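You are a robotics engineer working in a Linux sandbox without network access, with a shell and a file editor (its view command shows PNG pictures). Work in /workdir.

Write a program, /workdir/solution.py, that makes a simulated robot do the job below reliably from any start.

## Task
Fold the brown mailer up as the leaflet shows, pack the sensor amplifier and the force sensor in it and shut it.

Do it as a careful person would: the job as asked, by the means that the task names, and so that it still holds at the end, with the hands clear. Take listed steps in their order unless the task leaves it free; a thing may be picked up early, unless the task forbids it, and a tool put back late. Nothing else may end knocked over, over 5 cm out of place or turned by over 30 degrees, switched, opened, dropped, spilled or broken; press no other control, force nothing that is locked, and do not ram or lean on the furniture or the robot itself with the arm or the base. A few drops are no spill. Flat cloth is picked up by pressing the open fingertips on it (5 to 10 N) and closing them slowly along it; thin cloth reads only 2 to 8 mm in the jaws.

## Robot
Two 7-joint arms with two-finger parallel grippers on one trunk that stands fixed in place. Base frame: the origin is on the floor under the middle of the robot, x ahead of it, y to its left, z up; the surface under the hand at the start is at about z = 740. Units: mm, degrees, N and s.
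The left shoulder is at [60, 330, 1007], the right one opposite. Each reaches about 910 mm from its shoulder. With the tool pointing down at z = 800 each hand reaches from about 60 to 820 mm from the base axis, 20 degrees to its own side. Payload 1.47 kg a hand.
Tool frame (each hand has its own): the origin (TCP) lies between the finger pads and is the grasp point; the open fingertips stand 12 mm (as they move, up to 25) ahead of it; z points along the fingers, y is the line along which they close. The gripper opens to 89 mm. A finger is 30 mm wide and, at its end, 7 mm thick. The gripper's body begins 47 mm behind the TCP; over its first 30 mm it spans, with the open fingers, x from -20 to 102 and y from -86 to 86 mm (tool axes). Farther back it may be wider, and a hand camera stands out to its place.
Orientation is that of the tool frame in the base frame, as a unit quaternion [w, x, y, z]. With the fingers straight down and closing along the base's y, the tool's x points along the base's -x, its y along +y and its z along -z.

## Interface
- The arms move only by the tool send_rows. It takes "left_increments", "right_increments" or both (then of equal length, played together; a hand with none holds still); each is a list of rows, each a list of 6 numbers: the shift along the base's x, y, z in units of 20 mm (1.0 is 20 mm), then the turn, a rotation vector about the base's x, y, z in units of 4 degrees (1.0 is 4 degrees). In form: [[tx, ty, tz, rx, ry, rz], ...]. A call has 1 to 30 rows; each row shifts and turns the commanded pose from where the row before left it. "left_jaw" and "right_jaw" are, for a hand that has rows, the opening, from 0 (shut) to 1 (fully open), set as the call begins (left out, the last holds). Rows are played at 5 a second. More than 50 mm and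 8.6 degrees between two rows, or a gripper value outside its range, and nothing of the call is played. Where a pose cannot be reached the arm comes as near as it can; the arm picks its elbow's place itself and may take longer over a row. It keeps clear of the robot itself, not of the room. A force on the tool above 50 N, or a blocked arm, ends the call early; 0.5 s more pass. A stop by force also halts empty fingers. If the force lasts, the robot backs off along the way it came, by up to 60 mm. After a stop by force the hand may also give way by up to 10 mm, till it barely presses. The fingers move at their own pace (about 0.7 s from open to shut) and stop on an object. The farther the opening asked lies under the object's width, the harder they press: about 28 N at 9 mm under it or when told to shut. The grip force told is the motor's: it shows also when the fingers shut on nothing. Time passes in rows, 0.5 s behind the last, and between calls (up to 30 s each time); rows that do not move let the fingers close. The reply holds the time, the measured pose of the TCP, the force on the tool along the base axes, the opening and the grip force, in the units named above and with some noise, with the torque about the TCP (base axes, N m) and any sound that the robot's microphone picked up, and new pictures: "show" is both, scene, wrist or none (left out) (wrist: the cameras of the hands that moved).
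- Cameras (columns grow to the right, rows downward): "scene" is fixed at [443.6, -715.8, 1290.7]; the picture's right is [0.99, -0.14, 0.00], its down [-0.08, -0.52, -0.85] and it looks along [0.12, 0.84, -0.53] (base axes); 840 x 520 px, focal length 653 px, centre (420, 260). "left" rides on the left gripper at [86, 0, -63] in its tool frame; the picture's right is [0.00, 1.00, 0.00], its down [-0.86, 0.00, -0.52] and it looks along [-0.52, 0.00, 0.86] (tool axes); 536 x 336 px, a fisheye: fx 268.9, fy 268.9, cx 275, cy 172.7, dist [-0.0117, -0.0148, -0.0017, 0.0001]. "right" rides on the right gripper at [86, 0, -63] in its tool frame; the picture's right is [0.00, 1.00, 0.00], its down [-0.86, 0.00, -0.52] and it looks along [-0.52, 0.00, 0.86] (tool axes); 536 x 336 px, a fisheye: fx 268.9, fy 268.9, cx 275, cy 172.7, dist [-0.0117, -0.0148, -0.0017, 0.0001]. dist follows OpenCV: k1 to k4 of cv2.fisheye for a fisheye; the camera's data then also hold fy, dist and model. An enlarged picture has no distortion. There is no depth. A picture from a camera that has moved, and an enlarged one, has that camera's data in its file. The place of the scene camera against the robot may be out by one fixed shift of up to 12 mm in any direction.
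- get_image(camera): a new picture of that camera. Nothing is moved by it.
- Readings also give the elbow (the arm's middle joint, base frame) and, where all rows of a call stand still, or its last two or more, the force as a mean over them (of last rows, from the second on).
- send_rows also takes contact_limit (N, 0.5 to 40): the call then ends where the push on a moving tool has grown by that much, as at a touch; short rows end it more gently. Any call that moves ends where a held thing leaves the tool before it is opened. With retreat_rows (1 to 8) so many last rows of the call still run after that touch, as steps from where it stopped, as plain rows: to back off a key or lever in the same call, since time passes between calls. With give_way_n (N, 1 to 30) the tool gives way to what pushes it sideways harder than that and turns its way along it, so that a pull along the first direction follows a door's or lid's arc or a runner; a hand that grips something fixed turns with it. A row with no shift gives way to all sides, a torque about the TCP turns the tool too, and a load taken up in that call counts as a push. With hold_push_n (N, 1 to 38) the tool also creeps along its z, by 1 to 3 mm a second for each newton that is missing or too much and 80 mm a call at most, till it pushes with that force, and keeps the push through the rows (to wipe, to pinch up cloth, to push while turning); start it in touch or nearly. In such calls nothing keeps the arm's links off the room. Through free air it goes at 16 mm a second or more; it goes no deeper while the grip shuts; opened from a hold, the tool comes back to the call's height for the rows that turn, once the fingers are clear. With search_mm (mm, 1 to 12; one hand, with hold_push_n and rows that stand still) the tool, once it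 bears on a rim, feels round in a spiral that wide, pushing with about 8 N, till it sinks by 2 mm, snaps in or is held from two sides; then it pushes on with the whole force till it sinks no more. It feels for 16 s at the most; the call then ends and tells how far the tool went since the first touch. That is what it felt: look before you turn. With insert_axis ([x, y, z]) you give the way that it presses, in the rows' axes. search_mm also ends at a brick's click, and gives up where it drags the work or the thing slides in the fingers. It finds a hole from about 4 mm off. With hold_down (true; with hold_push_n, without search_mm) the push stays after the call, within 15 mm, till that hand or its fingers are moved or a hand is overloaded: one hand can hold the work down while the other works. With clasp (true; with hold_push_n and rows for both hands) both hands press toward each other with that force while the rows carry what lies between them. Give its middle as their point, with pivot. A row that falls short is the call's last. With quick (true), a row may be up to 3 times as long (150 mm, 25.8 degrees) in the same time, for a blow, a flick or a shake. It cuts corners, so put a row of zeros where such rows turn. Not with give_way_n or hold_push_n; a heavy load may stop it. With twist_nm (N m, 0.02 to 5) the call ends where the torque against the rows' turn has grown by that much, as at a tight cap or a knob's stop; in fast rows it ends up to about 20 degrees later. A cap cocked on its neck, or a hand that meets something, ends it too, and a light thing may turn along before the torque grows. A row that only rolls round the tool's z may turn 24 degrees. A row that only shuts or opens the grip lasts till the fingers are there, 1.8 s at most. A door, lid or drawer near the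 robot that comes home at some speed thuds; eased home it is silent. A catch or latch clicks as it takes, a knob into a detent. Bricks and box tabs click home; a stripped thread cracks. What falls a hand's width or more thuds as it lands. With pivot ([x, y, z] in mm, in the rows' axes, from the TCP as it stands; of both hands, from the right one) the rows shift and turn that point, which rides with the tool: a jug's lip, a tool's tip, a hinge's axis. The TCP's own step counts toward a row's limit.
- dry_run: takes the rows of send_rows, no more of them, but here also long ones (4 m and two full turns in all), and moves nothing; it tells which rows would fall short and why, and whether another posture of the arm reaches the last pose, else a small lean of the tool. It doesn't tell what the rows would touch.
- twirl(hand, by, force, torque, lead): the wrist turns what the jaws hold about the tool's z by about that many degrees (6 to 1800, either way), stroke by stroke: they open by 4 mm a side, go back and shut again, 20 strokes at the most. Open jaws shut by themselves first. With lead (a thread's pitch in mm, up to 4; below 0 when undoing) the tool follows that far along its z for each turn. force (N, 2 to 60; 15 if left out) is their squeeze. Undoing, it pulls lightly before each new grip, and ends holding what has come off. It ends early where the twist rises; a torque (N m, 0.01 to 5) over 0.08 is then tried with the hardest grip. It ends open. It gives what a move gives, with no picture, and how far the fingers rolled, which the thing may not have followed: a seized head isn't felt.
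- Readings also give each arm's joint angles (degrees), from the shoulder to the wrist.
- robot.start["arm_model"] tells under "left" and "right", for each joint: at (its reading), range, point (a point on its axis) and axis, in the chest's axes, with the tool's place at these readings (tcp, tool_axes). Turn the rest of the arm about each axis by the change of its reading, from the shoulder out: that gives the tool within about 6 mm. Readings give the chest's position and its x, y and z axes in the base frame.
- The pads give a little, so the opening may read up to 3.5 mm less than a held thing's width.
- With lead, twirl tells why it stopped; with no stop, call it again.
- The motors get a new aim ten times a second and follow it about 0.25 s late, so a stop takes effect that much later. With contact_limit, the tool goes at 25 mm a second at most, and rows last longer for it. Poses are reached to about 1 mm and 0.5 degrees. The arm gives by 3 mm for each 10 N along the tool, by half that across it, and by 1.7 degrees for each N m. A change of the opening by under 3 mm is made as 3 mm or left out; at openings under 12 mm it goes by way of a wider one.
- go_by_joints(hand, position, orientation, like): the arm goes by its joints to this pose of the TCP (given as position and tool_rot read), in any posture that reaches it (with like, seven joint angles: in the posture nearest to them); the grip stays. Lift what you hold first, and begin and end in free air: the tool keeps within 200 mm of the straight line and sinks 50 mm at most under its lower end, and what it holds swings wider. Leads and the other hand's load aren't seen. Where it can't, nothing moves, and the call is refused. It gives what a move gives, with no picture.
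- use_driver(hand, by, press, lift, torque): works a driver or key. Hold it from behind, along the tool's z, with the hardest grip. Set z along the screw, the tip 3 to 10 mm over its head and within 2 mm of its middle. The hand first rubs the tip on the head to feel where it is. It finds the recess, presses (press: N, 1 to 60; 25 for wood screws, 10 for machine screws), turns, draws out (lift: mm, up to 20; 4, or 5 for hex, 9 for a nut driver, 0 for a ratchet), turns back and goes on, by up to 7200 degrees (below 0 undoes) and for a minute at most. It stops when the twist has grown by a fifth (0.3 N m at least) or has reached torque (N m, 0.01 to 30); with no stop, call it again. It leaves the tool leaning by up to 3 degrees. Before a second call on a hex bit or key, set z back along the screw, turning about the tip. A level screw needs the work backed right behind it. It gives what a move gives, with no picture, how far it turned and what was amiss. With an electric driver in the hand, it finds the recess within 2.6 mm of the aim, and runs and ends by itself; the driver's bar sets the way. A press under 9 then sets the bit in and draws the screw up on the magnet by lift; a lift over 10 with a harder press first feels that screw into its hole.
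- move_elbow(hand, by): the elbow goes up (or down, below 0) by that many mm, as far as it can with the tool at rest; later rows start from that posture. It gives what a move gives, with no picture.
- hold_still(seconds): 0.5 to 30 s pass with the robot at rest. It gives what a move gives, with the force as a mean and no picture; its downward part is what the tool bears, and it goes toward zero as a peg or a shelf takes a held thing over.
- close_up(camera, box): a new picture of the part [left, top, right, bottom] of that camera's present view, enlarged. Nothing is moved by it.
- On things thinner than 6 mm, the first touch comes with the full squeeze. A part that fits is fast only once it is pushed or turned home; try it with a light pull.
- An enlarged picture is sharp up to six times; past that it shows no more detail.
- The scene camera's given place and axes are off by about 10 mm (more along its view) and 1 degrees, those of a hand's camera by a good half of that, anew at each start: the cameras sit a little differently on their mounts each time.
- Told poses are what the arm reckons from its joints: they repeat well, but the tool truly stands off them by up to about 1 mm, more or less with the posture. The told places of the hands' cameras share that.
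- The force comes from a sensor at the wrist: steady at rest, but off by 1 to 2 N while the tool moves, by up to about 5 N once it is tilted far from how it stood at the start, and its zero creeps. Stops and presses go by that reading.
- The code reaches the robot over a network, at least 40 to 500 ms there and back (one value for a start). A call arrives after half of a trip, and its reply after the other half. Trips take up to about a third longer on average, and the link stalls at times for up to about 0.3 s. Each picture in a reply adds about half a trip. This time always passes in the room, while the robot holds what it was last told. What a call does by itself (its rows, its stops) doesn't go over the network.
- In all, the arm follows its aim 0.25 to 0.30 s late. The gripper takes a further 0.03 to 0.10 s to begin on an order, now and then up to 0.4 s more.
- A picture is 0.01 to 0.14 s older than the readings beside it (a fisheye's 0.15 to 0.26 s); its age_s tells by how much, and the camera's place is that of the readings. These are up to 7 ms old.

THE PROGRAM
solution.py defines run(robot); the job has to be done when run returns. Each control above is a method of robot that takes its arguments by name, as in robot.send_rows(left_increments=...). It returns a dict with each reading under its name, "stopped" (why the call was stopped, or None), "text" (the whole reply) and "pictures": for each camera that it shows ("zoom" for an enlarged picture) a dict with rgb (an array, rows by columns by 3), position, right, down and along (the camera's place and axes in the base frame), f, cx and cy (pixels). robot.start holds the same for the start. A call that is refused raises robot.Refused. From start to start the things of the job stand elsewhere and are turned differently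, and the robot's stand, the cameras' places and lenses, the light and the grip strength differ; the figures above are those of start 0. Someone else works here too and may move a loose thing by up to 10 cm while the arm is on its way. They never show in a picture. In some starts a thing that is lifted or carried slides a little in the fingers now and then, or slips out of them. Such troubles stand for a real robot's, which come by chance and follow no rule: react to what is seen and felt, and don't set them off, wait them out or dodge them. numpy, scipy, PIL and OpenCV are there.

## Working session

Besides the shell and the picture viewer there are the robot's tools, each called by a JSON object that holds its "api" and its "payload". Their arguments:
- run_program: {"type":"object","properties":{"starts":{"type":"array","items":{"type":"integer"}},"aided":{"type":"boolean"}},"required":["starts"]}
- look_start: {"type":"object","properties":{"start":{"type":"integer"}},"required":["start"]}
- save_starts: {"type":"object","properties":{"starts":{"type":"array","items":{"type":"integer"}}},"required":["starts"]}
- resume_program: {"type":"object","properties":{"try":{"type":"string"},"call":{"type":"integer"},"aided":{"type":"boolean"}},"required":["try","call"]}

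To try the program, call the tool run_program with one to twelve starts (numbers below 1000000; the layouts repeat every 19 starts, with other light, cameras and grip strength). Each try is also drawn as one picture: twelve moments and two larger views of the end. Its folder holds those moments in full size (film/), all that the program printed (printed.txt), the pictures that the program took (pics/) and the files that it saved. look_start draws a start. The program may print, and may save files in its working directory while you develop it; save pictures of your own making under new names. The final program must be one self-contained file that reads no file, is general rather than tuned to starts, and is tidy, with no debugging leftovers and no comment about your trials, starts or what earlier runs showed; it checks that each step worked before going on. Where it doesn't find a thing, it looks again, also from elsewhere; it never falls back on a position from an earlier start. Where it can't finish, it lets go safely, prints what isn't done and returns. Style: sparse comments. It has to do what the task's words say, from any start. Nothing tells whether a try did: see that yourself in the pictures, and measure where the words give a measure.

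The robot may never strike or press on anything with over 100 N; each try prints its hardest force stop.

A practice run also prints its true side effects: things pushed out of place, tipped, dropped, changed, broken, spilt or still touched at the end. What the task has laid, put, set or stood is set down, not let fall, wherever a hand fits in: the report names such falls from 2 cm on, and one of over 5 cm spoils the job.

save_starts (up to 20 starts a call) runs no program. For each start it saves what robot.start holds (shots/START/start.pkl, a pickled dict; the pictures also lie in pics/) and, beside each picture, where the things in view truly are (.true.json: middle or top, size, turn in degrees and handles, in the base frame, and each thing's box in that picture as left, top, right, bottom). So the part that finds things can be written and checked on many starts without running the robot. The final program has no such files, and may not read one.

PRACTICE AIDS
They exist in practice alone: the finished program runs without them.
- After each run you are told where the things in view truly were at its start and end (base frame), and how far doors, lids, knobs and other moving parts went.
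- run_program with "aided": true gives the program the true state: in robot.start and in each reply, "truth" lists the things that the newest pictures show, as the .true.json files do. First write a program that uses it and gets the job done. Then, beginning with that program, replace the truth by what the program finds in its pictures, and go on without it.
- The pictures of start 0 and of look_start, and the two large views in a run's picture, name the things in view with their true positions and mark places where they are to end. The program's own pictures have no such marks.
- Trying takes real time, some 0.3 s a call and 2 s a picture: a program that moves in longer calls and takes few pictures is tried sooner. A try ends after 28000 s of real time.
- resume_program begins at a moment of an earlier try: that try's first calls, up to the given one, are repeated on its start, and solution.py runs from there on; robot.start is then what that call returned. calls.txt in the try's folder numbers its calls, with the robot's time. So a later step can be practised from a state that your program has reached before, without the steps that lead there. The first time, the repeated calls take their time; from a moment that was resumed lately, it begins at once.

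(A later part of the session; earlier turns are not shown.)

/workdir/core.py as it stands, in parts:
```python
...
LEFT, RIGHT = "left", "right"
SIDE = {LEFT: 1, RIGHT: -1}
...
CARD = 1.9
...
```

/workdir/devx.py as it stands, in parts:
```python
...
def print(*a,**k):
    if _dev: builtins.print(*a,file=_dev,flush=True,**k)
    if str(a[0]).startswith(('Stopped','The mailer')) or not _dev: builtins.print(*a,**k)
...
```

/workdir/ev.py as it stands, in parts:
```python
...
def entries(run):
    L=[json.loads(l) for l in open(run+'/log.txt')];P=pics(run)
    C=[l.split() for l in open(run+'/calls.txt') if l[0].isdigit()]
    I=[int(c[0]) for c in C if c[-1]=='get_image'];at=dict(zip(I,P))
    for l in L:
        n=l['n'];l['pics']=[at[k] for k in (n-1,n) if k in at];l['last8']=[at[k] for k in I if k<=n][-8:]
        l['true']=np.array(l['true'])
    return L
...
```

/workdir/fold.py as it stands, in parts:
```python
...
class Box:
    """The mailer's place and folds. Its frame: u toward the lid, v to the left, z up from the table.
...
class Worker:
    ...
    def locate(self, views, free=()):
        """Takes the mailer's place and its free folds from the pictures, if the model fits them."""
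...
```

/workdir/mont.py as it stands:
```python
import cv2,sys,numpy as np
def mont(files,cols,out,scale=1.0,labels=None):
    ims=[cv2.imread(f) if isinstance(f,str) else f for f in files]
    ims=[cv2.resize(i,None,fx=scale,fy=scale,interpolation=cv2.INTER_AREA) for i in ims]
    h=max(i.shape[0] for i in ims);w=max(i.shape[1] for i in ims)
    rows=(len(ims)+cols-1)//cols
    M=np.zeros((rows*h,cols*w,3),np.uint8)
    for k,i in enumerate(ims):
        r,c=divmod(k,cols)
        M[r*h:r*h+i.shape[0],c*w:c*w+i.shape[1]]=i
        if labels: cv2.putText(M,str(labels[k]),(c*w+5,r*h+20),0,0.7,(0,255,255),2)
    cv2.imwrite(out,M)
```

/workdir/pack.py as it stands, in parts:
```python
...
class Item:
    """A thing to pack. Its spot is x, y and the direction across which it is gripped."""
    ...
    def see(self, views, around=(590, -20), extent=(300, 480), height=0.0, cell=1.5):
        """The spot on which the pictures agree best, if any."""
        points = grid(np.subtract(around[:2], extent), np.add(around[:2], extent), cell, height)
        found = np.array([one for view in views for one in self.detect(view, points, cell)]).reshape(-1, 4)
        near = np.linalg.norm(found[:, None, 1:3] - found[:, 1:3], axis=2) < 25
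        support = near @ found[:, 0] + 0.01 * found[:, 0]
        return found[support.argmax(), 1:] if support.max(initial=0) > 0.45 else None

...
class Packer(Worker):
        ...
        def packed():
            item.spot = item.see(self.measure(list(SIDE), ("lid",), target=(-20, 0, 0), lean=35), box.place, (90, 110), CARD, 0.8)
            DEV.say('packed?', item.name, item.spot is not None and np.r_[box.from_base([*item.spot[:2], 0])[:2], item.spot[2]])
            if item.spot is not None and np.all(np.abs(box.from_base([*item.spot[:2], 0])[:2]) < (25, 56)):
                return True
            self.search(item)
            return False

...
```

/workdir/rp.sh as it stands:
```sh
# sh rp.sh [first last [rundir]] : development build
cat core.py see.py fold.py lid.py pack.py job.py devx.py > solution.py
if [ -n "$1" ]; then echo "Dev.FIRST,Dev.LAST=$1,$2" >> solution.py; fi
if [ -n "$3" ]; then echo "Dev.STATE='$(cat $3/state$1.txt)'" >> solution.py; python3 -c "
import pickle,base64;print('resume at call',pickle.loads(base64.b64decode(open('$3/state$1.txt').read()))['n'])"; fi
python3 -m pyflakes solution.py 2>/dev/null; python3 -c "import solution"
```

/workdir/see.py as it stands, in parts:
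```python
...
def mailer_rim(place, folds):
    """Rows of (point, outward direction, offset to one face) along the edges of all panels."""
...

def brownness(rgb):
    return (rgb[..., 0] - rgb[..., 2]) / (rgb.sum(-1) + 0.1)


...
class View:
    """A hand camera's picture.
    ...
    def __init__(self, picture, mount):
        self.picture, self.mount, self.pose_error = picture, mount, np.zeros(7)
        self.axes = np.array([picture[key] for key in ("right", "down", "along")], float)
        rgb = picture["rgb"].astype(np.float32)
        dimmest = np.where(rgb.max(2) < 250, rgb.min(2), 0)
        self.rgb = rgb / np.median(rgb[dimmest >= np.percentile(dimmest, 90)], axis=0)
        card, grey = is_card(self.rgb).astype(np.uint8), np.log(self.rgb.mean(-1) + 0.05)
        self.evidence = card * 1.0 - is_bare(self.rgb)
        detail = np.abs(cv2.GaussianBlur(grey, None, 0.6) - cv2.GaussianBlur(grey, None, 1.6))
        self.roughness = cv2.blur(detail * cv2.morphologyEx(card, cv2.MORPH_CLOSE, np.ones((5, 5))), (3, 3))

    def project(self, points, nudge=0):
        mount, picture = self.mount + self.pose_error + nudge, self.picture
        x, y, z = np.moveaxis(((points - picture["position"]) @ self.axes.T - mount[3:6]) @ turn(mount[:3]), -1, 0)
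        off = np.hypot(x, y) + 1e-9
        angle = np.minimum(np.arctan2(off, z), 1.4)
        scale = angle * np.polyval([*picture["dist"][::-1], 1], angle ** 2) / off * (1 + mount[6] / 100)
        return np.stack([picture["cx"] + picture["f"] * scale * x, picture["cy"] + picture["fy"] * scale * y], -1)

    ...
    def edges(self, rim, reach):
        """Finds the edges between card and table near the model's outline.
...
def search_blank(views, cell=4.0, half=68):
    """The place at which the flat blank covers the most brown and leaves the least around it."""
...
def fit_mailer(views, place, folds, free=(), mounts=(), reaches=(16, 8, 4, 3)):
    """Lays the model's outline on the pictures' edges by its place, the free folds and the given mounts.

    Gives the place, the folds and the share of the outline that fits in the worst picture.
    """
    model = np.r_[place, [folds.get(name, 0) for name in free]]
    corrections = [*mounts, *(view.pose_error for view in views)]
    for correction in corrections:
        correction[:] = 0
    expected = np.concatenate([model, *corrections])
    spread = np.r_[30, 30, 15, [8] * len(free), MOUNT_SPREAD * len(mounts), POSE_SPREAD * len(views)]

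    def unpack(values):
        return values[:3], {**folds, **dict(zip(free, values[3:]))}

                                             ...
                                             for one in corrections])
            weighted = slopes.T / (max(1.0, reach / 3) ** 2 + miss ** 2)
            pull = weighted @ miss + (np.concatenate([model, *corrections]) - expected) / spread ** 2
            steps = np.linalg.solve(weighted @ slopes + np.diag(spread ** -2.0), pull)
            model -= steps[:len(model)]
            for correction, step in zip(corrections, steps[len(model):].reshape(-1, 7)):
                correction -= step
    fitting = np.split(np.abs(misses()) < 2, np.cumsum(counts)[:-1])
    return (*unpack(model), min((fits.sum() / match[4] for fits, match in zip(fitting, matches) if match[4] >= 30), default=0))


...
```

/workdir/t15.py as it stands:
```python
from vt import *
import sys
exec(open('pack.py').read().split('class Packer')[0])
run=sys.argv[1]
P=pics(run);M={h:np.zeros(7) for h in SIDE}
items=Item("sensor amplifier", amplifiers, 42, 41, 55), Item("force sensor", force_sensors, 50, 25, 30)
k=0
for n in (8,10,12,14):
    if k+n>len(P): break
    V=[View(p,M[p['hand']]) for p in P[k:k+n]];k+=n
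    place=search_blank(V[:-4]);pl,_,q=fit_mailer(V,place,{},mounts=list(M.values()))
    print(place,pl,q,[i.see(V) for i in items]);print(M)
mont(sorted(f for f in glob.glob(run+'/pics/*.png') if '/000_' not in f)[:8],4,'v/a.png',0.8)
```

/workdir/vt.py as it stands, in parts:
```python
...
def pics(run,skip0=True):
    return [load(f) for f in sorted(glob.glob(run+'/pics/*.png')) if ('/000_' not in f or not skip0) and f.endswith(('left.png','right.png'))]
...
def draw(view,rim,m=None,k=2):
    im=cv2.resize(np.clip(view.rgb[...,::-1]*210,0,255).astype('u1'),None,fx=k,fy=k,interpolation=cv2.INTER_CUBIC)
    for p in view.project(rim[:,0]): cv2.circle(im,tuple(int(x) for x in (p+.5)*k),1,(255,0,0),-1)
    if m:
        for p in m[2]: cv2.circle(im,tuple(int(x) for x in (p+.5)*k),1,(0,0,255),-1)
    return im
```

View /workdir/v/a.png

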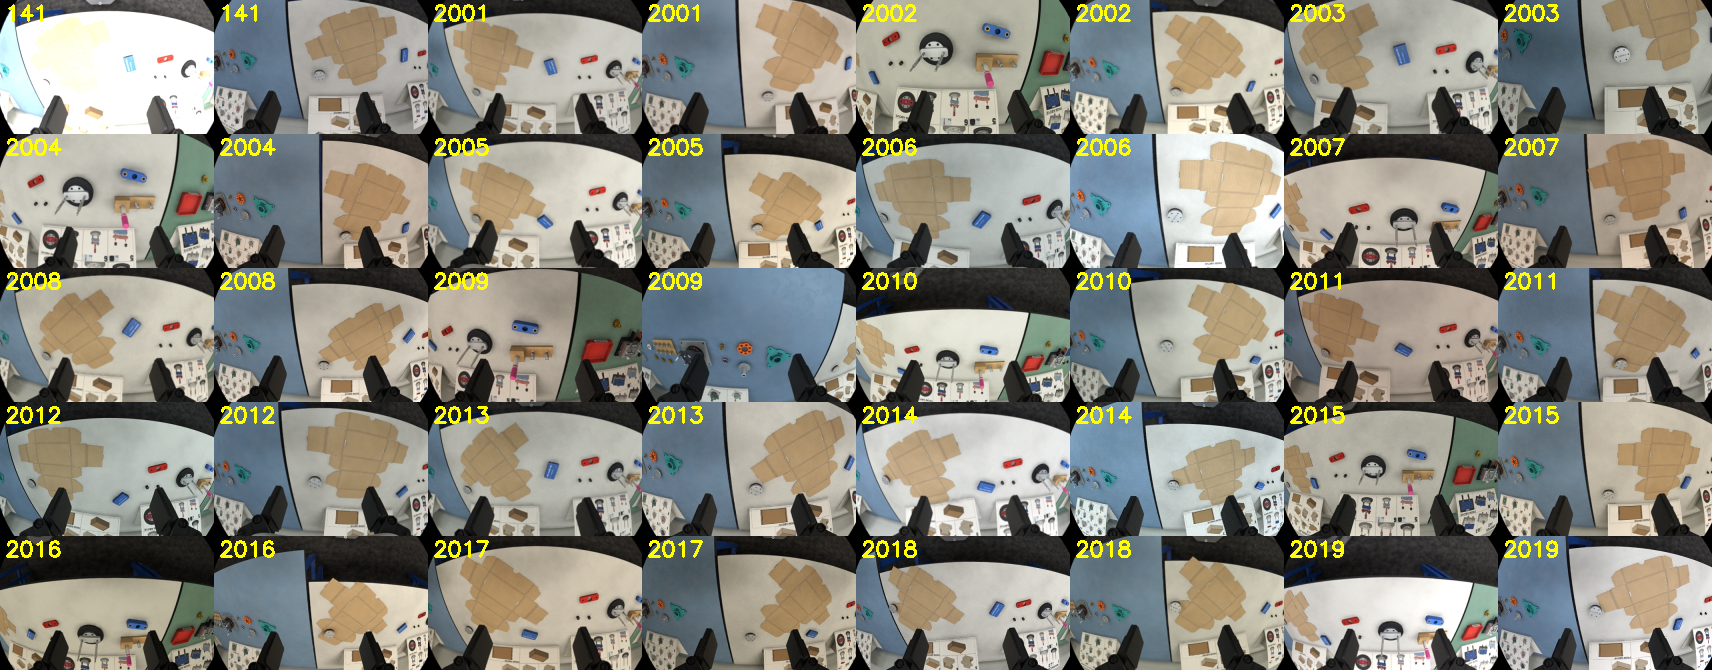

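```bash
cd /workdir && python3 - <<'E'
import cv2,numpy as np
from mont import *
ims=[]
for f in ('006_left','016_left','021_left'):
    im=cv2.imread('runs/079_start141/pics/%s.png'%f)[...,::-1].astype(int)
    m=(im[...,0]>=250)
    print(f,'clipR %.2f'%m.mean(),np.histogram(im[...,2][m],[0,150,180,200,210,220,230,240,245,250,253,255,256])[0])
    g=(im.max(2)<250)&(im.min(2)>190);print('  bright unclipped',g.mean(),np.median(im[g],0))
    ims.append(np.hstack([im[...,::-1],np.dstack([np.clip((im[...,2]-180)*3.4,0,255)]*3)]))
im=cv2.imread('runs/079_start141/pics/016_left.png')[...,::-1]
print(im[200,88:112].T)
cv2.imwrite('v/a.png',cv2.resize(np.vstack(ims).astype('u1'),None,fx=1.3,fy=1.3))
E
```

```text
006_left clipR 0.81 [  490  1736  3155 10017 10126  3005  1371  1033  1698  1845 28832 83428]
  bright unclipped 0.01831800817341862 [228. 227. 219.]
016_left clipR 0.72 [    0  3290  2627  5303  9411 16708 21422  6709  2735  1538 15958 44121]
  bright unclipped 0.008800861762615493 [222. 219. 209.]
021_left clipR 0.78 [  170   575  9181  8228 11008 17724 14536  4407  3712  1293 17574 52424]
  bright unclipped 0.009816986496090974 [221. 219. 216.]
[[254 255 255 255 254 255 255 255 255 255 254 255 255 255 255 254 254 255
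  254 253 254 254 254 255]
 [254 255 255 255 254 255 255 255 255 255 255 255 254 255 255 255 254 254
  254 254 254 255 253 254]
 [255 255 255 255 255 255 255 255 255 255 254 255 255 254 248 234 223 218
  216 215 216 217 216 217]]
```

View /workdir/v/a.png

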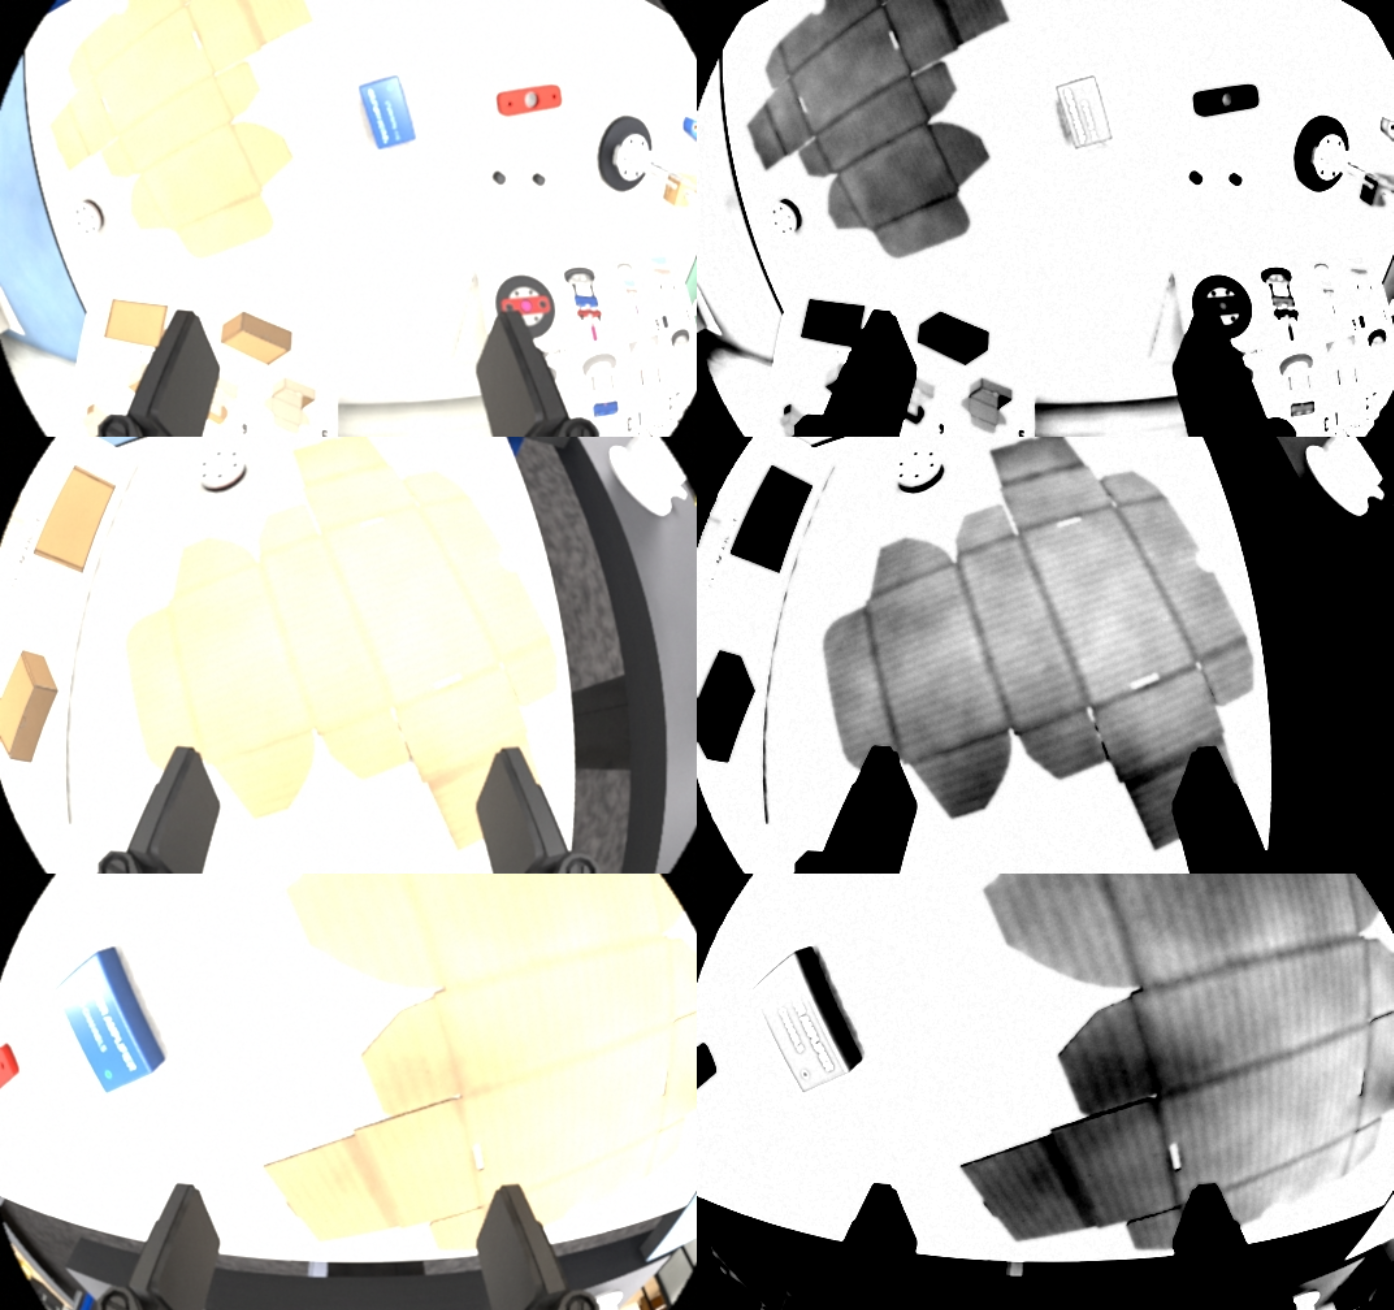

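```bash
cd /workdir && nproc && python3 - <<'E'
s=open('see.py').read()
old=s[s.index('        rgb = picture["rgb"].astype(np.float32)\n'):s.index('        card, grey = is_card')]
s=s.replace(old,'        self.rgb = balanced(picture["rgb"])\n')
s=s.replace('''def brownness(rgb):''','''def balanced(rgb):
    """The picture's colours as shares of the table's white."""
    rgb = rgb.astype(np.float32)
    red, green, blue = np.moveaxis(rgb, -1, 0)
    dimmest = rgb.min(2)
    white = np.median(rgb[dimmest >= np.percentile(dimmest, 90)], axis=0)
    # In an overexposed picture the card's red is cut off; its lack of blue still tells it from the table.
    burnt = (red > 250) & (blue > 175)
    if (burnt & (green > 1.18 * blue)).mean() > 0.01:
        red[burnt] = np.clip(red + 4 * (green - blue), red, 1.5 * blue)[burnt]
    return rgb / white


def brownness(rgb):''')
open('see.py','w').write(s)
E
cat > t17.py <<'E'
import sys,os
os.environ['OMP_NUM_THREADS']=os.environ['OPENBLAS_NUM_THREADS']='1'
from ev import *
import vt
cv2.setNumThreads(1)
src=open('fold.py').read().split('class Walls')[0]+open('pack.py').read().split('class Packer')[0]
exec(src,vt.__dict__)
class D:
    def say(s,*a):pass
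    def compare(s,place,folds,free,share,views): s.last=place,folds,share
vt.DEV=D()
NEW=vt.balanced
def OLD(rgb):
    rgb=rgb.astype(np.float32);d=np.where(rgb.max(2)<250,rgb.min(2),0)
    return rgb/np.median(rgb[d>=np.percentile(d,90)],axis=0)
def job(a):
    run,level,old=a
    vt.balanced=OLD if old else NEW
    L=entries(run);l=[l for l in L if not l['folds'] and len(l['pics'])==2][-1]
    G={}
    for p in l['last8'][4:6]:
        m=p['rgb'].min(2);G[p['hand']]=level/np.median(p['rgb'][m>=np.percentile(m,90)][:,1]) if level else 1
    def view(p,M): return View({**p,'rgb':np.clip(p['rgb']*float(G[p['hand']]),0,255).astype('u1')},M[p['hand']])
    M={h:np.zeros(7) for h in SIDE};V=[view(p,M) for p in l['last8']]
    pl,_,q0=fit_mailer(V,search_blank(V[:4]),{},mounts=list(M.values()));e0=pl-l['true']
    items=vt.Item("sensor amplifier", amplifiers, 42, 41, 55), vt.Item("force sensor", force_sensors, 50, 25, 30)
    spots=[i.see(V) for i in items]
    for v in V[4:6]: v.mount+=v.pose_error
    E=[];Q=[];bad=[];packed=[]
    for k in L:
        if k['n']<=l['n'] or np.isnan(k['true'][0]): continue
        box=vt.Box();box.place,box.folds=np.array(k['prior'][0]),dict(k['prior'][1])
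        free=[n for n in k['folds'] if k['folds'][n]!=box.folds.get(n)]
        W=[view(p,M) for p in k['pics']]
        vt.Worker(None,None,box).locate(W,free);place,folds,q=vt.DEV.last
        E.append(place-k['true']);Q.append(q)
        for n in free:
            if abs(folds[n]-k['angles'].get(n,k['folds'][n]))>(4 if n=='back' else 9): bad.append('%d %s %.0f/%.0f'%(k['n'],n,folds[n],k['angles'].get(n,k['folds'][n])))
        if len(W)==2 and free==['lid'] and 'left outer' in folds and 'left wing' not in folds:
            packed.append(''.join('-+'[i.see(W,box.place,(90,110),CARD,0.8) is not None] for i in items))
    E=np.abs(E)
    return '%s %3d %s flat %s q%.2f %s | max %s mean %s qmin %.2f qmed %.2f %s %s'%(run[5:],level,'old' if old else 'new',e0.round(1),q0,[s if s is None else s[:2].round().astype(int).tolist() for s in spots],E.max(0).round(1),E.mean(0).round(1),min(Q),np.median(Q),packed,bad)
if __name__=='__main__':
    from multiprocessing import Pool
    A=[(glob.glob('runs/'+r)[0],lv,o) for r in sys.argv[1].split(',') for lv,o in eval(sys.argv[2])]
    with Pool(os.cpu_count()) as p:
        for r in p.imap(job,A): print(r,flush=True)
E
python3 t15.py runs/079_start141; time python3 t17.py 064_start60,063_start36 "[(0,1),(0,0),(110,0),(260,0),(290,0),(330,0),(380,0)]"
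```

```text
2
[ 440. -118.   20.] [ 438.07 -109.23   20.44] 0.7905759162303665 [array([505.38, 167.31,  16.7 ]), array([ 615.5, -254. ,    0. ])]
{'left': array([ 0.23,  0.64,  0.45,  1.72, -1.6 ,  5.33, -0.31]), 'right': array([ 0.3 , -0.07,  0.18,  7.12, -0.42, -0.43, -0.09])}
[ 436. -110.   20.] [ 437.75 -109.95   20.55] 0.0 [array([504.57, 166.53,  18.43]), array([ 615.5, -254. ,    0. ])]
{'left': array([ 0.13,  0.54,  0.36,  3.28, -2.26,  7.29, -0.76]), 'right': array([ 0.3 , -0.04,  0.09,  7.25, -0.03, -0.5 , -0.05])}
[ 436. -110.   20.] [ 437.61 -109.97   20.67] 0.0 [array([503.6 , 167.2 ,  18.43]), array([ 615.5, -254. ,    0. ])]
{'left': array([ 0.19,  0.42,  0.26,  3.78, -2.06,  3.95, -0.26]), 'right': array([ 0.3 , -0.02, -0.02,  7.55, -0.08, -0.64, -0.03])}
[ 436. -110.   20.] [ 438.06 -109.71   20.59] 0.0 [array([504.72, 166.83,  18.43]), array([ 615.5, -254. ,    0. ])]
{'left': array([-0.02,  0.55,  0.29,  2.61, -2.88,  6.22, -0.73]), 'right': array([ 0.28, -0.05,  0.05,  7.4 ,  0.03, -0.88,  0.03])}
064_start60   0 old flat [ 1.1 -0.3 -0.2] q1.01 [[724, 138], [725, -204]] | max [1.8 1.7 0.9] mean [0.8 0.7 0.3] qmin 0.85 qmed 1.01 ['+-', '++'] []
064_start60   0 new flat [ 1.1 -0.3 -0.2] q1.01 [[724, 138], [725, -204]] | max [1.7 1.7 0.9] mean [0.8 0.7 0.3] qmin 0.85 qmed 1.01 ['+-', '++'] []
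064_start60 110 new flat [ 1.1 -0.3 -0.2] q1.01 [[724, 138], [725, -204]] | max [1.7 1.7 0.9] mean [0.8 0.7 0.3] qmin 0.85 qmed 1.01 ['+-', '++'] []
064_start60 260 new flat [ 1.  -0.4 -0.2] q1.01 [[723, 138], [725, -204]] | max [1.7 1.5 0.9] mean [0.7 0.7 0.3] qmin 0.85 qmed 1.01 ['+-', '++'] []
064_start60 290 new flat [ 1.2 -0.4 -0.2] q0.98 [[724, 138], [725, -204]] | max [1.6 1.3 0.8] mean [0.7 0.5 0.3] qmin 0.83 qmed 0.98 ['+-', '++'] []
064_start60 330 new flat [ 1.4 -0.4 -0.2] q0.71 [[723, 137], [724, -203]] | max [2.3 1.9 0.9] mean [0.9 1.  0.4] qmin 0.76 qmed 1.00 ['+-', '++'] []
064_start60 380 new flat [ 1.6  0.  -0.3] q0.90 [[724, 137], [725, -203]] | max [2.2 3.1 1.1] mean [0.8 0.7 0.4] qmin 0.82 qmed 0.93 ['+-', '++'] []
063_start36   0 old flat [-0.3 -0.4  0. ] q1.03 [[472, 339], [684, -170]] | max [2.1 1.7 0.9] mean [0.5 0.9 0.2] qmin 0.78 qmed 1.03 ['+-', '++'] ['257 right top 19/42', '257 right inner 82/67', '281 right top 85/42', '281 right inner 87/68']
063_start36   0 new flat [-0.3 -0.4  0. ] q1.04 [[472, 338], [684, -170]] | max [2.  1.7 0.9] mean [0.5 0.9 0.2] qmin 0.78 qmed 1.03 ['+-', '++'] ['257 right top 19/42', '257 right inner 82/67', '281 right top 85/42', '281 right inner 87/68']
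063_start36 110 new flat [-0.3 -0.5  0. ] q1.03 [[472, 338], [684, -170]] | max [2.1 1.7 0.9] mean [0.5 0.9 0.2] qmin 0.82 qmed 1.03 ['+-', '++'] ['257 right top 18/42', '257 right inner 83/67', '281 right top 86/42', '281 right inner 88/68']
063_start36 260 new flat [ 0.  -0.8  0.1] q1.03 [[472, 338], [684, -170]] | max [1.5 2.8 1. ] mean [0.5 1.1 0.2] qmin 0.73 qmed 1.02 ['+-', '++'] ['257 right top 17/42', '257 right inner 83/67', '281 right top 86/42', '281 right inner 88/68']
063_start36 290 new flat [ 0.  -1.1  0.2] q1.02 [[472, 337], [684, -170]] | max [1.6 2.8 1.1] mean [0.5 1.6 0.2] qmin 0.74 qmed 1.01 ['+-', '++'] ['257 right top 85/42', '257 right inner 87/67', '281 right top 84/42', '281 right inner 87/68']
063_start36 330 new flat [-0.4  0.2 -0.1] q0.92 [[473, 339], [683, -170]] | max [1.8 2.2 0.8] mean [0.5 0.9 0.2] qmin 0.73 qmed 0.99 ['+-', '++'] ['257 right top 87/42', '257 right inner 88/67', '281 right top 10/42', '281 right inner 90/68', '454 right wing 77/88', '470 lid 82/91']
063_start36 380 new flat [-0.5 -0.  -0.2] q0.06 [[474, 336], [684, -170]] | max [2.5 1.8 0.6] mean [0.9 0.6 0.2] qmin 0.56 qmed 0.96 ['+-', '++'] ['257 right top 4/42', '257 right inner 90/67', '281 right top 86/42', '281 right inner 90/68', '454 right wing 103/88', '470 lid 81/91']
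real	1m36.032s
user	2m52.045s
sys	0m4.047s
```

```bash
cd /workdir && cat > t18.py <<'E'
from vt import *
P=pics('runs/079_start141');M={h:np.zeros(7) for h in SIDE}
V=[View(p,M[p['hand']]) for p in P[8:18]]
pl,_,q=fit_mailer(V,search_blank(V[:-4]),{},mounts=list(M.values()))
ims=[]
for v in V[::2]:
    rim=mailer_rim(pl,{});m=v.edges(rim,3);r,g,b=np.moveaxis(v.picture['rgb'].astype(float),-1,0)
    print(v.picture['name'],len(m[0]),m[4],'gate %.3f'%((r>250)&(b>175)&(g>1.18*b)).mean(),'full %.2f'%(b>250).mean())
    ims.append(draw(v,rim,m,1))
cv2.imwrite('v/a.png',np.vstack([np.hstack(ims[:3]),np.hstack(ims[3:]+[ims[0]*0])]))
E
python3 t18.py
```

```text
026_left 184 233 gate 0.014 full 0.71
030_left 73 144 gate 0.016 full 0.76
035_left 0 346 gate 0.007 full 0.64
040_left 328 330 gate 0.121 full 0.34
045_left 179 175 gate 0.199 full 0.42
```

View /workdir/v/a.png

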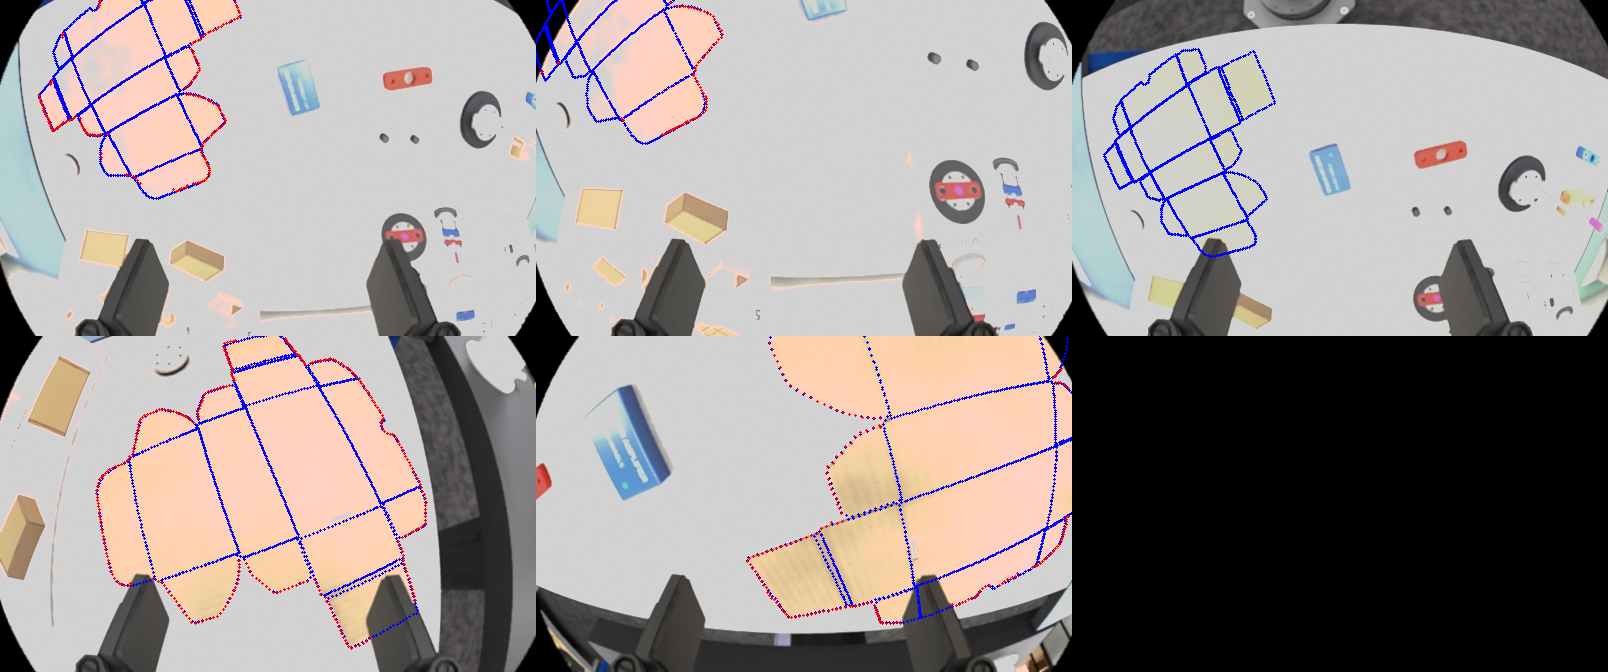

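```bash
cd /workdir && python3 - <<'E'
from vt import *
for run in ('runs/079_start141','runs/079_start143','runs/079_start149','runs/079_start150'):
  for h in SIDE:
    P=[p for p in pics(run) if p['hand']==h]
    o=[]
    for p in P:
        im=p['rgb'].astype(float);m=im.min(2)
        o.append('%d'%np.median(im[m>=np.percentile(m,90)][:,1]) if '141' not in run or h==RIGHT else '%s:%d'%(p['name'][:3],np.median(im[...,2][(im[...,0]>250)&(im[...,2]<248)&(im[...,2]>150)])))
    print(run[-3:],h[0],' '.join(o))
E
```

```text
141 l 006:210 010:220 016:227 021:223 026:233 030:234 035:236 040:221 045:214 050:225 054:226 059:237 064:239 069:227 074:231 079:230 083:232 088:238 093:226 098:206 102:226 107:213
141 r 194 218 190 183 215 219 197 189 167 187 204 194 201 193 184 195 204 205 198 231 195 185
143 l 236 242 212 216 247 245 231 246 229 206 248 245 237 230 208 235 240 226 243 247 228 245 222 223 210 222 212 214 217 190 194 244 220 227 231 184 213 209 200 170 190 195 212
143 r 246 255 215 229 240 210 252 246 255 215 217 246 255 213 225 243 255 252 223 215 202 218 209 204 211 211 237 235 254 239 238 237 227 196 202 197
149 l 245 253 231 213 239 245 200 243 246 245 237 223 241 214 227 239 240 233 198 228 224 211 216 209 234 215 224 207 222 230 216 206 219 223 218 194 200 188 203 195
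149 r 199 211 157 183 210 219 164 185 234 210 159 176 211 208 216 202 210 159 188 152 156 155 165 163 153 150 158 155 218 207 196 149 159 170 162 154
150 l 210 208 182 214 201 222 199 215 206 208 183 208 198 204 202 207 205 192 194 208 202 186 201 175 188 203 197 188 198 198 208 184 208 208 178 193 208 203 191 169 160 166 184 177
150 r 210 196 168 184 196 217 205 212 189 167 199 200 199 164 192 203 200 171 214 204 199 148 190 174 149 166 157 149 174 173 164 183 192 186 199 196 164 163 185 172
```

```bash
cd /workdir && python3 - <<'E'
s=open('see.py').read()
s=s.replace("if (burnt & (green > 1.18 * blue)).mean() > 0.01:","if white.min() > 250 and (burnt & (green > 1.16 * blue)).mean() > 0.01:")
s=s.replace("the share of the outline that fits in the worst picture.","the share of the outline that fits in the worst of the newest four pictures.")
s=s.replace("""    return (*unpack(model), min((fits.sum() / match[4] for fits, match in zip(fitting, matches) if match[4] >= 30), default=0))""",
"""    return (*unpack(model), min((fits.sum() / match[4] for fits, match in zip(fitting[-4:], matches[-4:]) if match[4] >= 30), default=0))""")
open('see.py','w').write(s)
E
python3 t15.py runs/079_start141 | grep -v left; time python3 t17.py 064_start60,063_start36,064_start58,063_start48 "[(0,0),(245,0),(270,0),(290,0),(310,0),(335,0),(370,0)]" | sed "s/'[0-9]* right \(top\|inner\) [0-9/-]*',\? \?//g"
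```

```text
[ 440. -118.   20.] [ 438.07 -109.23   20.44] 0.7905759162303665 [array([505.38, 167.31,  16.7 ]), array([ 615.5, -254. ,    0. ])]
[ 436. -110.   20.] [ 437.75 -109.95   20.55] 0.9717514124293786 [array([504.57, 166.53,  18.43]), array([ 615.5, -254. ,    0. ])]
[ 436. -110.   20.] [ 437.61 -109.97   20.67] 0.56353591160221 [array([503.6 , 167.2 ,  18.43]), array([ 615.5, -254. ,    0. ])]
[ 436. -110.   20.] [ 438.09 -109.79   20.59] 0.9294117647058824 [array([505.1 , 166.45,  18.43]), array([ 615.5, -254. ,    0. ])]
064_start60   0 new flat [ 1.1 -0.3 -0.2] q1.01 [[724, 138], [725, -204]] | max [1.7 1.7 0.9] mean [0.8 0.7 0.3] qmin 0.85 qmed 1.01 ['+-', '++'] []
064_start60 245 new flat [ 1.  -0.4 -0.2] q1.01 [[723, 138], [725, -204]] | max [1.8 1.6 0.9] mean [0.7 0.7 0.3] qmin 0.85 qmed 1.01 ['+-', '++'] []
064_start60 270 new flat [ 1.  -0.4 -0.2] q1.01 [[723, 138], [725, -204]] | max [1.7 1.5 0.9] mean [0.7 0.7 0.3] qmin 0.85 qmed 1.00 ['+-', '++'] []
064_start60 290 new flat [ 0.9 -0.6 -0.2] q0.98 [[723, 138], [725, -204]] | max [1.2 1.4 0.7] mean [0.5 0.5 0.2] qmin 0.83 qmed 0.98 ['+-', '++'] []
064_start60 310 new flat [ 1.1 -0.4 -0.3] q0.77 [[723, 137], [722, -203]] | max [1.9 2.1 0.9] mean [0.6 1.1 0.4] qmin 0.83 qmed 0.99 ['+-', '++'] []
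064_start60 335 new flat [ 1.6 -0.2 -0.3] q0.72 [[722, 137], [724, -203]] | max [2.3 2.1 1. ] mean [1.  1.  0.4] qmin 0.66 qmed 0.99 ['+-', '++'] []
064_start60 370 new flat [ 1.6 -0.  -0.3] q0.89 [[723, 137], [725, -203]] | max [2.2 3.4 1.1] mean [0.9 0.7 0.4] qmin 0.82 qmed 0.93 ['+-', '++'] []
063_start36   0 new flat [-0.3 -0.4  0. ] q1.05 [[472, 338], [684, -170]] | max [2.  1.7 0.9] mean [0.5 0.9 0.2] qmin 0.78 qmed 1.03 ['+-', '++'] []
063_start36 245 new flat [-0.1 -0.6  0. ] q1.05 [[472, 338], [684, -170]] | max [1.8 2.  0.9] mean [0.5 1.  0.2] qmin 0.79 qmed 1.03 ['+-', '++'] []
063_start36 270 new flat [-0.  -0.9  0.1] q1.06 [[472, 338], [684, -170]] | max [1.4 2.4 0.9] mean [0.4 1.1 0.2] qmin 0.74 qmed 1.03 ['+-', '++'] []
063_start36 290 new flat [ 0.  -1.1  0.2] q1.02 [[472, 337], [684, -170]] | max [1.6 2.8 1.1] mean [0.5 1.6 0.2] qmin 0.74 qmed 1.01 ['+-', '++'] []
063_start36 310 new flat [-0.2 -0.4  0.1] q0.79 [[472, 338], [684, -170]] | max [2.2 2.4 0.8] mean [0.5 1.3 0.2] qmin 0.76 qmed 1.01 ['+-', '++'] []
063_start36 335 new flat [-0.5  0.5 -0.1] q1.01 [[473, 338], [683, -168]] | max [1.6 2.2 0.8] mean [0.5 0.8 0.2] qmin 0.68 qmed 0.99 ['+-', '++'] ['470 lid 82/91']
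063_start36 370 new flat [-0.6  0.2 -0.2] q0.83 [[474, 336], [684, -170]] | max [2.6 1.8 0.7] mean [0.9 0.5 0.2] qmin 0.57 qmed 0.97 ['+-', '++'] ['454 right wing 104/88', '470 lid 81/91']
064_start58   0 new flat [ 0.6 -0.2 -0.1] q1.00 [[665, 162], [674, -336]] | max [1.5 1.5 1. ] mean [0.7 0.5 0.3] qmin 0.83 qmed 1.00 ['+-', '++'] []
064_start58 245 new flat [ 0.6 -0.2 -0.1] q1.00 [[666, 163], [674, -336]] | max [1.5 1.5 1. ] mean [0.7 0.5 0.3] qmin 0.83 qmed 1.00 ['+-', '++'] []
064_start58 270 new flat [ 0.6 -0.2 -0.1] q1.00 [[665, 163], [674, -336]] | max [1.4 1.5 1. ] mean [0.7 0.6 0.3] qmin 0.82 qmed 0.98 ['+-', '++'] []
064_start58 290 new flat [ 0.5 -0.2 -0.1] q1.01 [[665, 163], [674, -335]] | max [1.5 1.8 0.9] mean [0.7 0.6 0.3] qmin 0.81 qmed 0.98 ['+-', '++'] []
064_start58 310 new flat [ 0.7 -0.3 -0.1] q0.90 [[664, 162], [674, -335]] | max [1.9 4.1 0.8] mean [1.  1.4 0.3] qmin 0.81 qmed 0.97 ['+-', '++'] []
064_start58 335 new flat [ 0.9 -0.1 -0.1] q0.85 [[664, 162], [674, -334]] | max [1.8 3.3 0.9] mean [0.8 1.1 0.4] qmin 0.54 qmed 0.96 ['+-', '++'] []
064_start58 370 new flat [ 0.8 -0.2 -0.1] q0.95 [[666, 162], [676, -335]] | max [1.9 1.9 0.9] mean [0.4 0.5 0.3] qmin 0.73 qmed 0.92 ['+-', '++'] []multiprocessing.pool.RemoteTraceback: 
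"""
Traceback (most recent call last):
  File "/workdir/t17.py", line 19, in job
    L=entries(run);l=[l for l in L if not l['folds'] and len(l['pics'])==2][-1]
  File "/workdir/ev.py", line 8, in entries
    n=l['n'];l['pics']=[at[k] for k in (n-1,n) if k in at];l['last8']=[at[k] for k in I if k<=n][-8:]
                                                                       ~~^^^
KeyError: 472
"""

The above exception was the direct cause of the following exception:

Traceback (most recent call last):
  File "/workdir/t17.py", line 47, in <module>
    for r in p.imap(job,A): print(r,flush=True)
             ~~~~~~^^^^^^^
KeyError: 472

real	2m2.796s
user	3m53.368s
sys	0m5.253s
```

```bash
cd /workdir && python3 - <<'E'
s=open('t17.py').read()
s=s.replace("run,level,old=a","run,level,old,blur,noise,cast=a;rng=np.random.default_rng(1)")
s=s.replace("np.clip(p['rgb']*float(G[p['hand']]),0,255)","np.clip((cv2.GaussianBlur(p['rgb'].astype('f4'),None,blur) if blur else p['rgb'])*float(G[p['hand']])*np.array([1+cast,1,1-cast])+rng.normal(0,1,p['rgb'].shape)*noise,0,255)")
s=s.replace("'old' if old else 'new'","(blur,noise,cast)")
s=s.replace("[(glob.glob('runs/'+r)[0],lv,o) for r in sys.argv[1].split(',') for lv,o in eval(sys.argv[2])]","[(glob.glob('runs/'+r)[0],*x) for r in sys.argv[1].split(',') for x in eval(sys.argv[2])]")
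open('t19.py','w').write(s)
E
time python3 t19.py 064_start60,064_start58 "[(0,0,0.7,0,0),(0,0,1.1,0,0),(0,0,1.6,0,0),(0,0,0,3,0),(0,0,0,6,0),(130,0,0.8,4,0),(0,0,0,0,0.12),(0,0,0,0,-0.15)]" | sed "s/'[0-9]* right \(top\|inner\) [0-9/-]*',\? \?//g" | cut -c1-330
python3 - <<'E'
import glob,cv2,numpy as np
R=[];seen=set()
for d in sorted(glob.glob('/workdir/runs/*_start*'))+sorted(glob.glob('/workdir/shots/*')):
    s=d.split('start')[-1].split('/')[-1]
    if s in seen: continue
    for h in('left','right'):
        f=glob.glob(d+'/pics/000_%s.png'%h)
        if not f: continue
        seen.add(s)
        im=cv2.imread(f[0]).astype('f4');g=im.mean(2)
        lo=cv2.GaussianBlur(g,None,2);hp=g-lo;flat=(cv2.GaussianBlur(np.abs(cv2.Laplacian(lo,-1)),None,3)<0.15)&(lo>90)
        c=im[...,2]-im[...,0];chp=c-cv2.GaussianBlur(c,None,2)
        gr=lambda x:np.hypot(cv2.Sobel(x,-1,1,0),cv2.Sobel(x,-1,0,1))[215:320,60:480]
        a,b=gr(g),gr(cv2.GaussianBlur(g,None,1.5));m=b>np.percentile(b,98.5)
        R.append((hp[flat].std(),chp[flat].std(),np.median(a[m]/b[m]),s,h[0]))
A=np.array([r[:3] for r in R]);print(np.nanpercentile(A,[0,2,10,50,90,98,100],axis=0).round(2).T)
for r in R:
    if r[3] in('60','58'): print(r)
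print(sorted(R,key=lambda r:r[2])[:4]);print(sorted(R,key=lambda r:-r[0])[:4])
E
```

```text
064_start60   0 (0.7, 0, 0) flat [ 1.1 -0.3 -0.2] q1.00 [[724, 138], [725, -204]] | max [1.8 1.7 0.9] mean [0.8 0.7 0.3] qmin 0.85 qmed 1.01 ['+-', '++'] []
064_start60   0 (1.1, 0, 0) flat [ 1.1 -0.3 -0.2] q1.00 [[724, 138], [725, -204]] | max [1.8 1.7 0.9] mean [0.8 0.7 0.3] qmin 0.84 qmed 1.00 ['+-', '++'] []
064_start60   0 (1.6, 0, 0) flat [ 1.  -0.3 -0.2] q1.00 [[724, 139], [725, -203]] | max [1.7 1.7 0.9] mean [0.8 0.7 0.3] qmin 0.84 qmed 1.01 ['+-', '++'] []
064_start60   0 (0, 3, 0) flat [ 1.1 -0.4 -0.2] q1.00 [[723, 138], [725, -204]] | max [1.7 1.6 0.9] mean [0.7 0.7 0.3] qmin 0.85 qmed 1.00 ['+-', '++'] []
064_start60   0 (0, 6, 0) flat [ 1.  -0.4 -0.2] q0.98 [[723, 138], [725, -204]] | max [1.6 1.7 1. ] mean [0.7 0.7 0.3] qmin 0.85 qmed 0.97 ['+-', '++'] []
064_start60 130 (0.8, 4, 0) flat [ 0.9 -0.4 -0.2] q0.99 [[723, 138], [725, -204]] | max [1.6 1.7 1.1] mean [0.6 0.8 0.3] qmin 0.84 qmed 0.93 ['+-', '++'] []
064_start60   0 (0, 0, 0.12) flat [ 1.1 -0.4 -0.2] q1.01 [[723, 138], [725, -204]] | max [1.7 1.5 0.9] mean [0.7 0.7 0.3] qmin 0.85 qmed 1.01 ['+-', '++'] []
064_start60   0 (0, 0, -0.15) flat [ 1.1 -0.3 -0.2] q1.01 [[724, 138], [725, -204]] | max [1.7 1.7 0.9] mean [0.8 0.7 0.3] qmin 0.85 qmed 1.01 ['+-', '++'] []
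064_start58   0 (0.7, 0, 0) flat [ 0.6 -0.1 -0.1] q1.01 [[665, 164], [674, -336]] | max [1.5 1.6 1. ] mean [0.7 0.5 0.3] qmin 0.83 qmed 1.00 ['+-', '++'] []
064_start58   0 (1.1, 0, 0) flat [ 0.6 -0.2 -0.1] q1.01 [[665, 164], [674, -336]] | max [1.4 1.7 1. ] mean [0.7 0.6 0.3] qmin 0.83 qmed 1.00 ['+-', '++'] []
064_start58   0 (1.6, 0, 0) flat [ 0.5 -0.1 -0.1] q1.01 [[665, 164], None] | max [1.5 2.  1. ] mean [0.7 0.6 0.3] qmin 0.82 qmed 1.00 ['+-', '++'] []
064_start58   0 (0, 3, 0) flat [ 0.6 -0.1 -0.1] q1.01 [[665, 164], [674, -336]] | max [1.4 2.2 1. ] mean [0.7 0.5 0.3] qmin 0.83 qmed 0.99 ['+-', '++'] []
064_start58   0 (0, 6, 0) flat [ 0.6 -0.1 -0.2] q1.00 [[665, 164], [674, -336]] | max [1.4 2.2 1.1] mean [0.6 0.5 0.4] qmin 0.82 qmed 0.98 ['+-', '++'] []
064_start58 130 (0.8, 4, 0) flat [ 0.5 -0.  -0.2] q0.98 [[665, 164], [674, -336]] | max [1.3 2.2 1.1] mean [0.6 0.5 0.4] qmin 0.80 qmed 0.96 ['+-', '++'] []
064_start58   0 (0, 0, 0.12) flat [ 0.6 -0.2 -0.1] q1.00 [[665, 162], [674, -336]] | max [1.5 1.5 1. ] mean [0.7 0.5 0.3] qmin 0.83 qmed 1.00 ['+-', '++'] []
064_start58   0 (0, 0, -0.15) flat [ 0.6 -0.2 -0.1] q1.00 [[665, 162], [674, -336]] | max [1.5 1.5 1. ] mean [0.7 0.5 0.3] qmin 0.83 qmed 1.00 ['+-', '++'] []
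[[0.44 0.65 0.72 1.05 1.78 1.98 2.07]
 [0.54 0.55 0.58 0.76 1.3  1.47 1.55]
 [1.44 1.46 1.53 1.71 1.89 1.99 2.09]]
(np.float32(1.9613017), np.float32(1.44595), np.float32(1.746182), '58', 'l')
(np.float32(2.0056424), np.float32(1.49223), np.float32(1.5680068), '58', 'r')
(np.float32(1.5640186), np.float32(1.2508409), np.float32(1.5478661), '60', 'l')
(np.float32(1.9106343), np.float32(1.3796458), np.float32(1.7349372), '60', 'r')
[(np.float32(1.1139766), np.float32(0.839793), np.float32(1.4448197), '45', 'l'), (np.float32(0.6517815), np.float32(0.5896026), np.float32(1.4461974), '30', 'r'), (np.float32(1.9712181), np.float32(1.4619672), np.float32(1.4515315), '103', 'r'), (np.float32(0.94593495), np.float32(0.71962446), np.float32(1.4566634), '124', 'r')]
[(np.float32(2.0669463), np.float32(1.55401), np.float32(1.5684601), '33', 'r'), (np.float32(2.0333402), np.float32(1.5438346), np.float32(1.6230426), '112', 'r'), (np.float32(2.0216937), np.float32(1.4713603), np.float32(1.6407173), '57', 'r'), (np.float32(2.0056424), np.float32(1.49223), np.float32(1.5680068), '58', 'r')]
real	0m54.870s
user	1m46.175s
sys	0m2.410s
```

```bash
cd /workdir && sh rp.sh 2>/dev/null; cat > t20.py <<'E'
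import sys
from vt import *
exec(open('pack.py').read().split('class Packer')[0])
items=Item("sensor amplifier", amplifiers, 42, 41, 55), Item("force sensor", force_sensors, 50, 25, 30)
ims=[]
for d in sorted(glob.glob('runs/%s_start*'%sys.argv[1])):
    P=pics(d);C=[p for p in P if abs(p['position'][2]-960)<25 and 120<abs(p['position'][1]+80)<260 and p['hand']==RIGHT]
    T=[]
    for p in P:
        if p['hand']!=RIGHT: continue
        # the look into the box: the optical axis leans about 25 degrees
        a=np.degrees(np.arccos(-p['along'][2]))
        if 18<a<34 and p['along'][1]>0.3 and abs(p['along'][0])<0.12: T.append(p)
    if not T: continue
    p=T[-1];im=p['rgb'][20:260,130:420,::-1].copy();cv2.putText(im,d.split('start')[1]+' '+p['name'][:3],(4,20),0,0.6,(0,0,255),2);ims.append(im)
while len(ims)%4: ims.append(ims[0]*0)
cv2.imwrite('v/a.png',cv2.resize(np.vstack([np.hstack(ims[i:i+4]) for i in range(0,len(ims),4)]),None,fx=1.4,fy=1.4))
E
python3 t20.py 079
```

```text
(no output)
```

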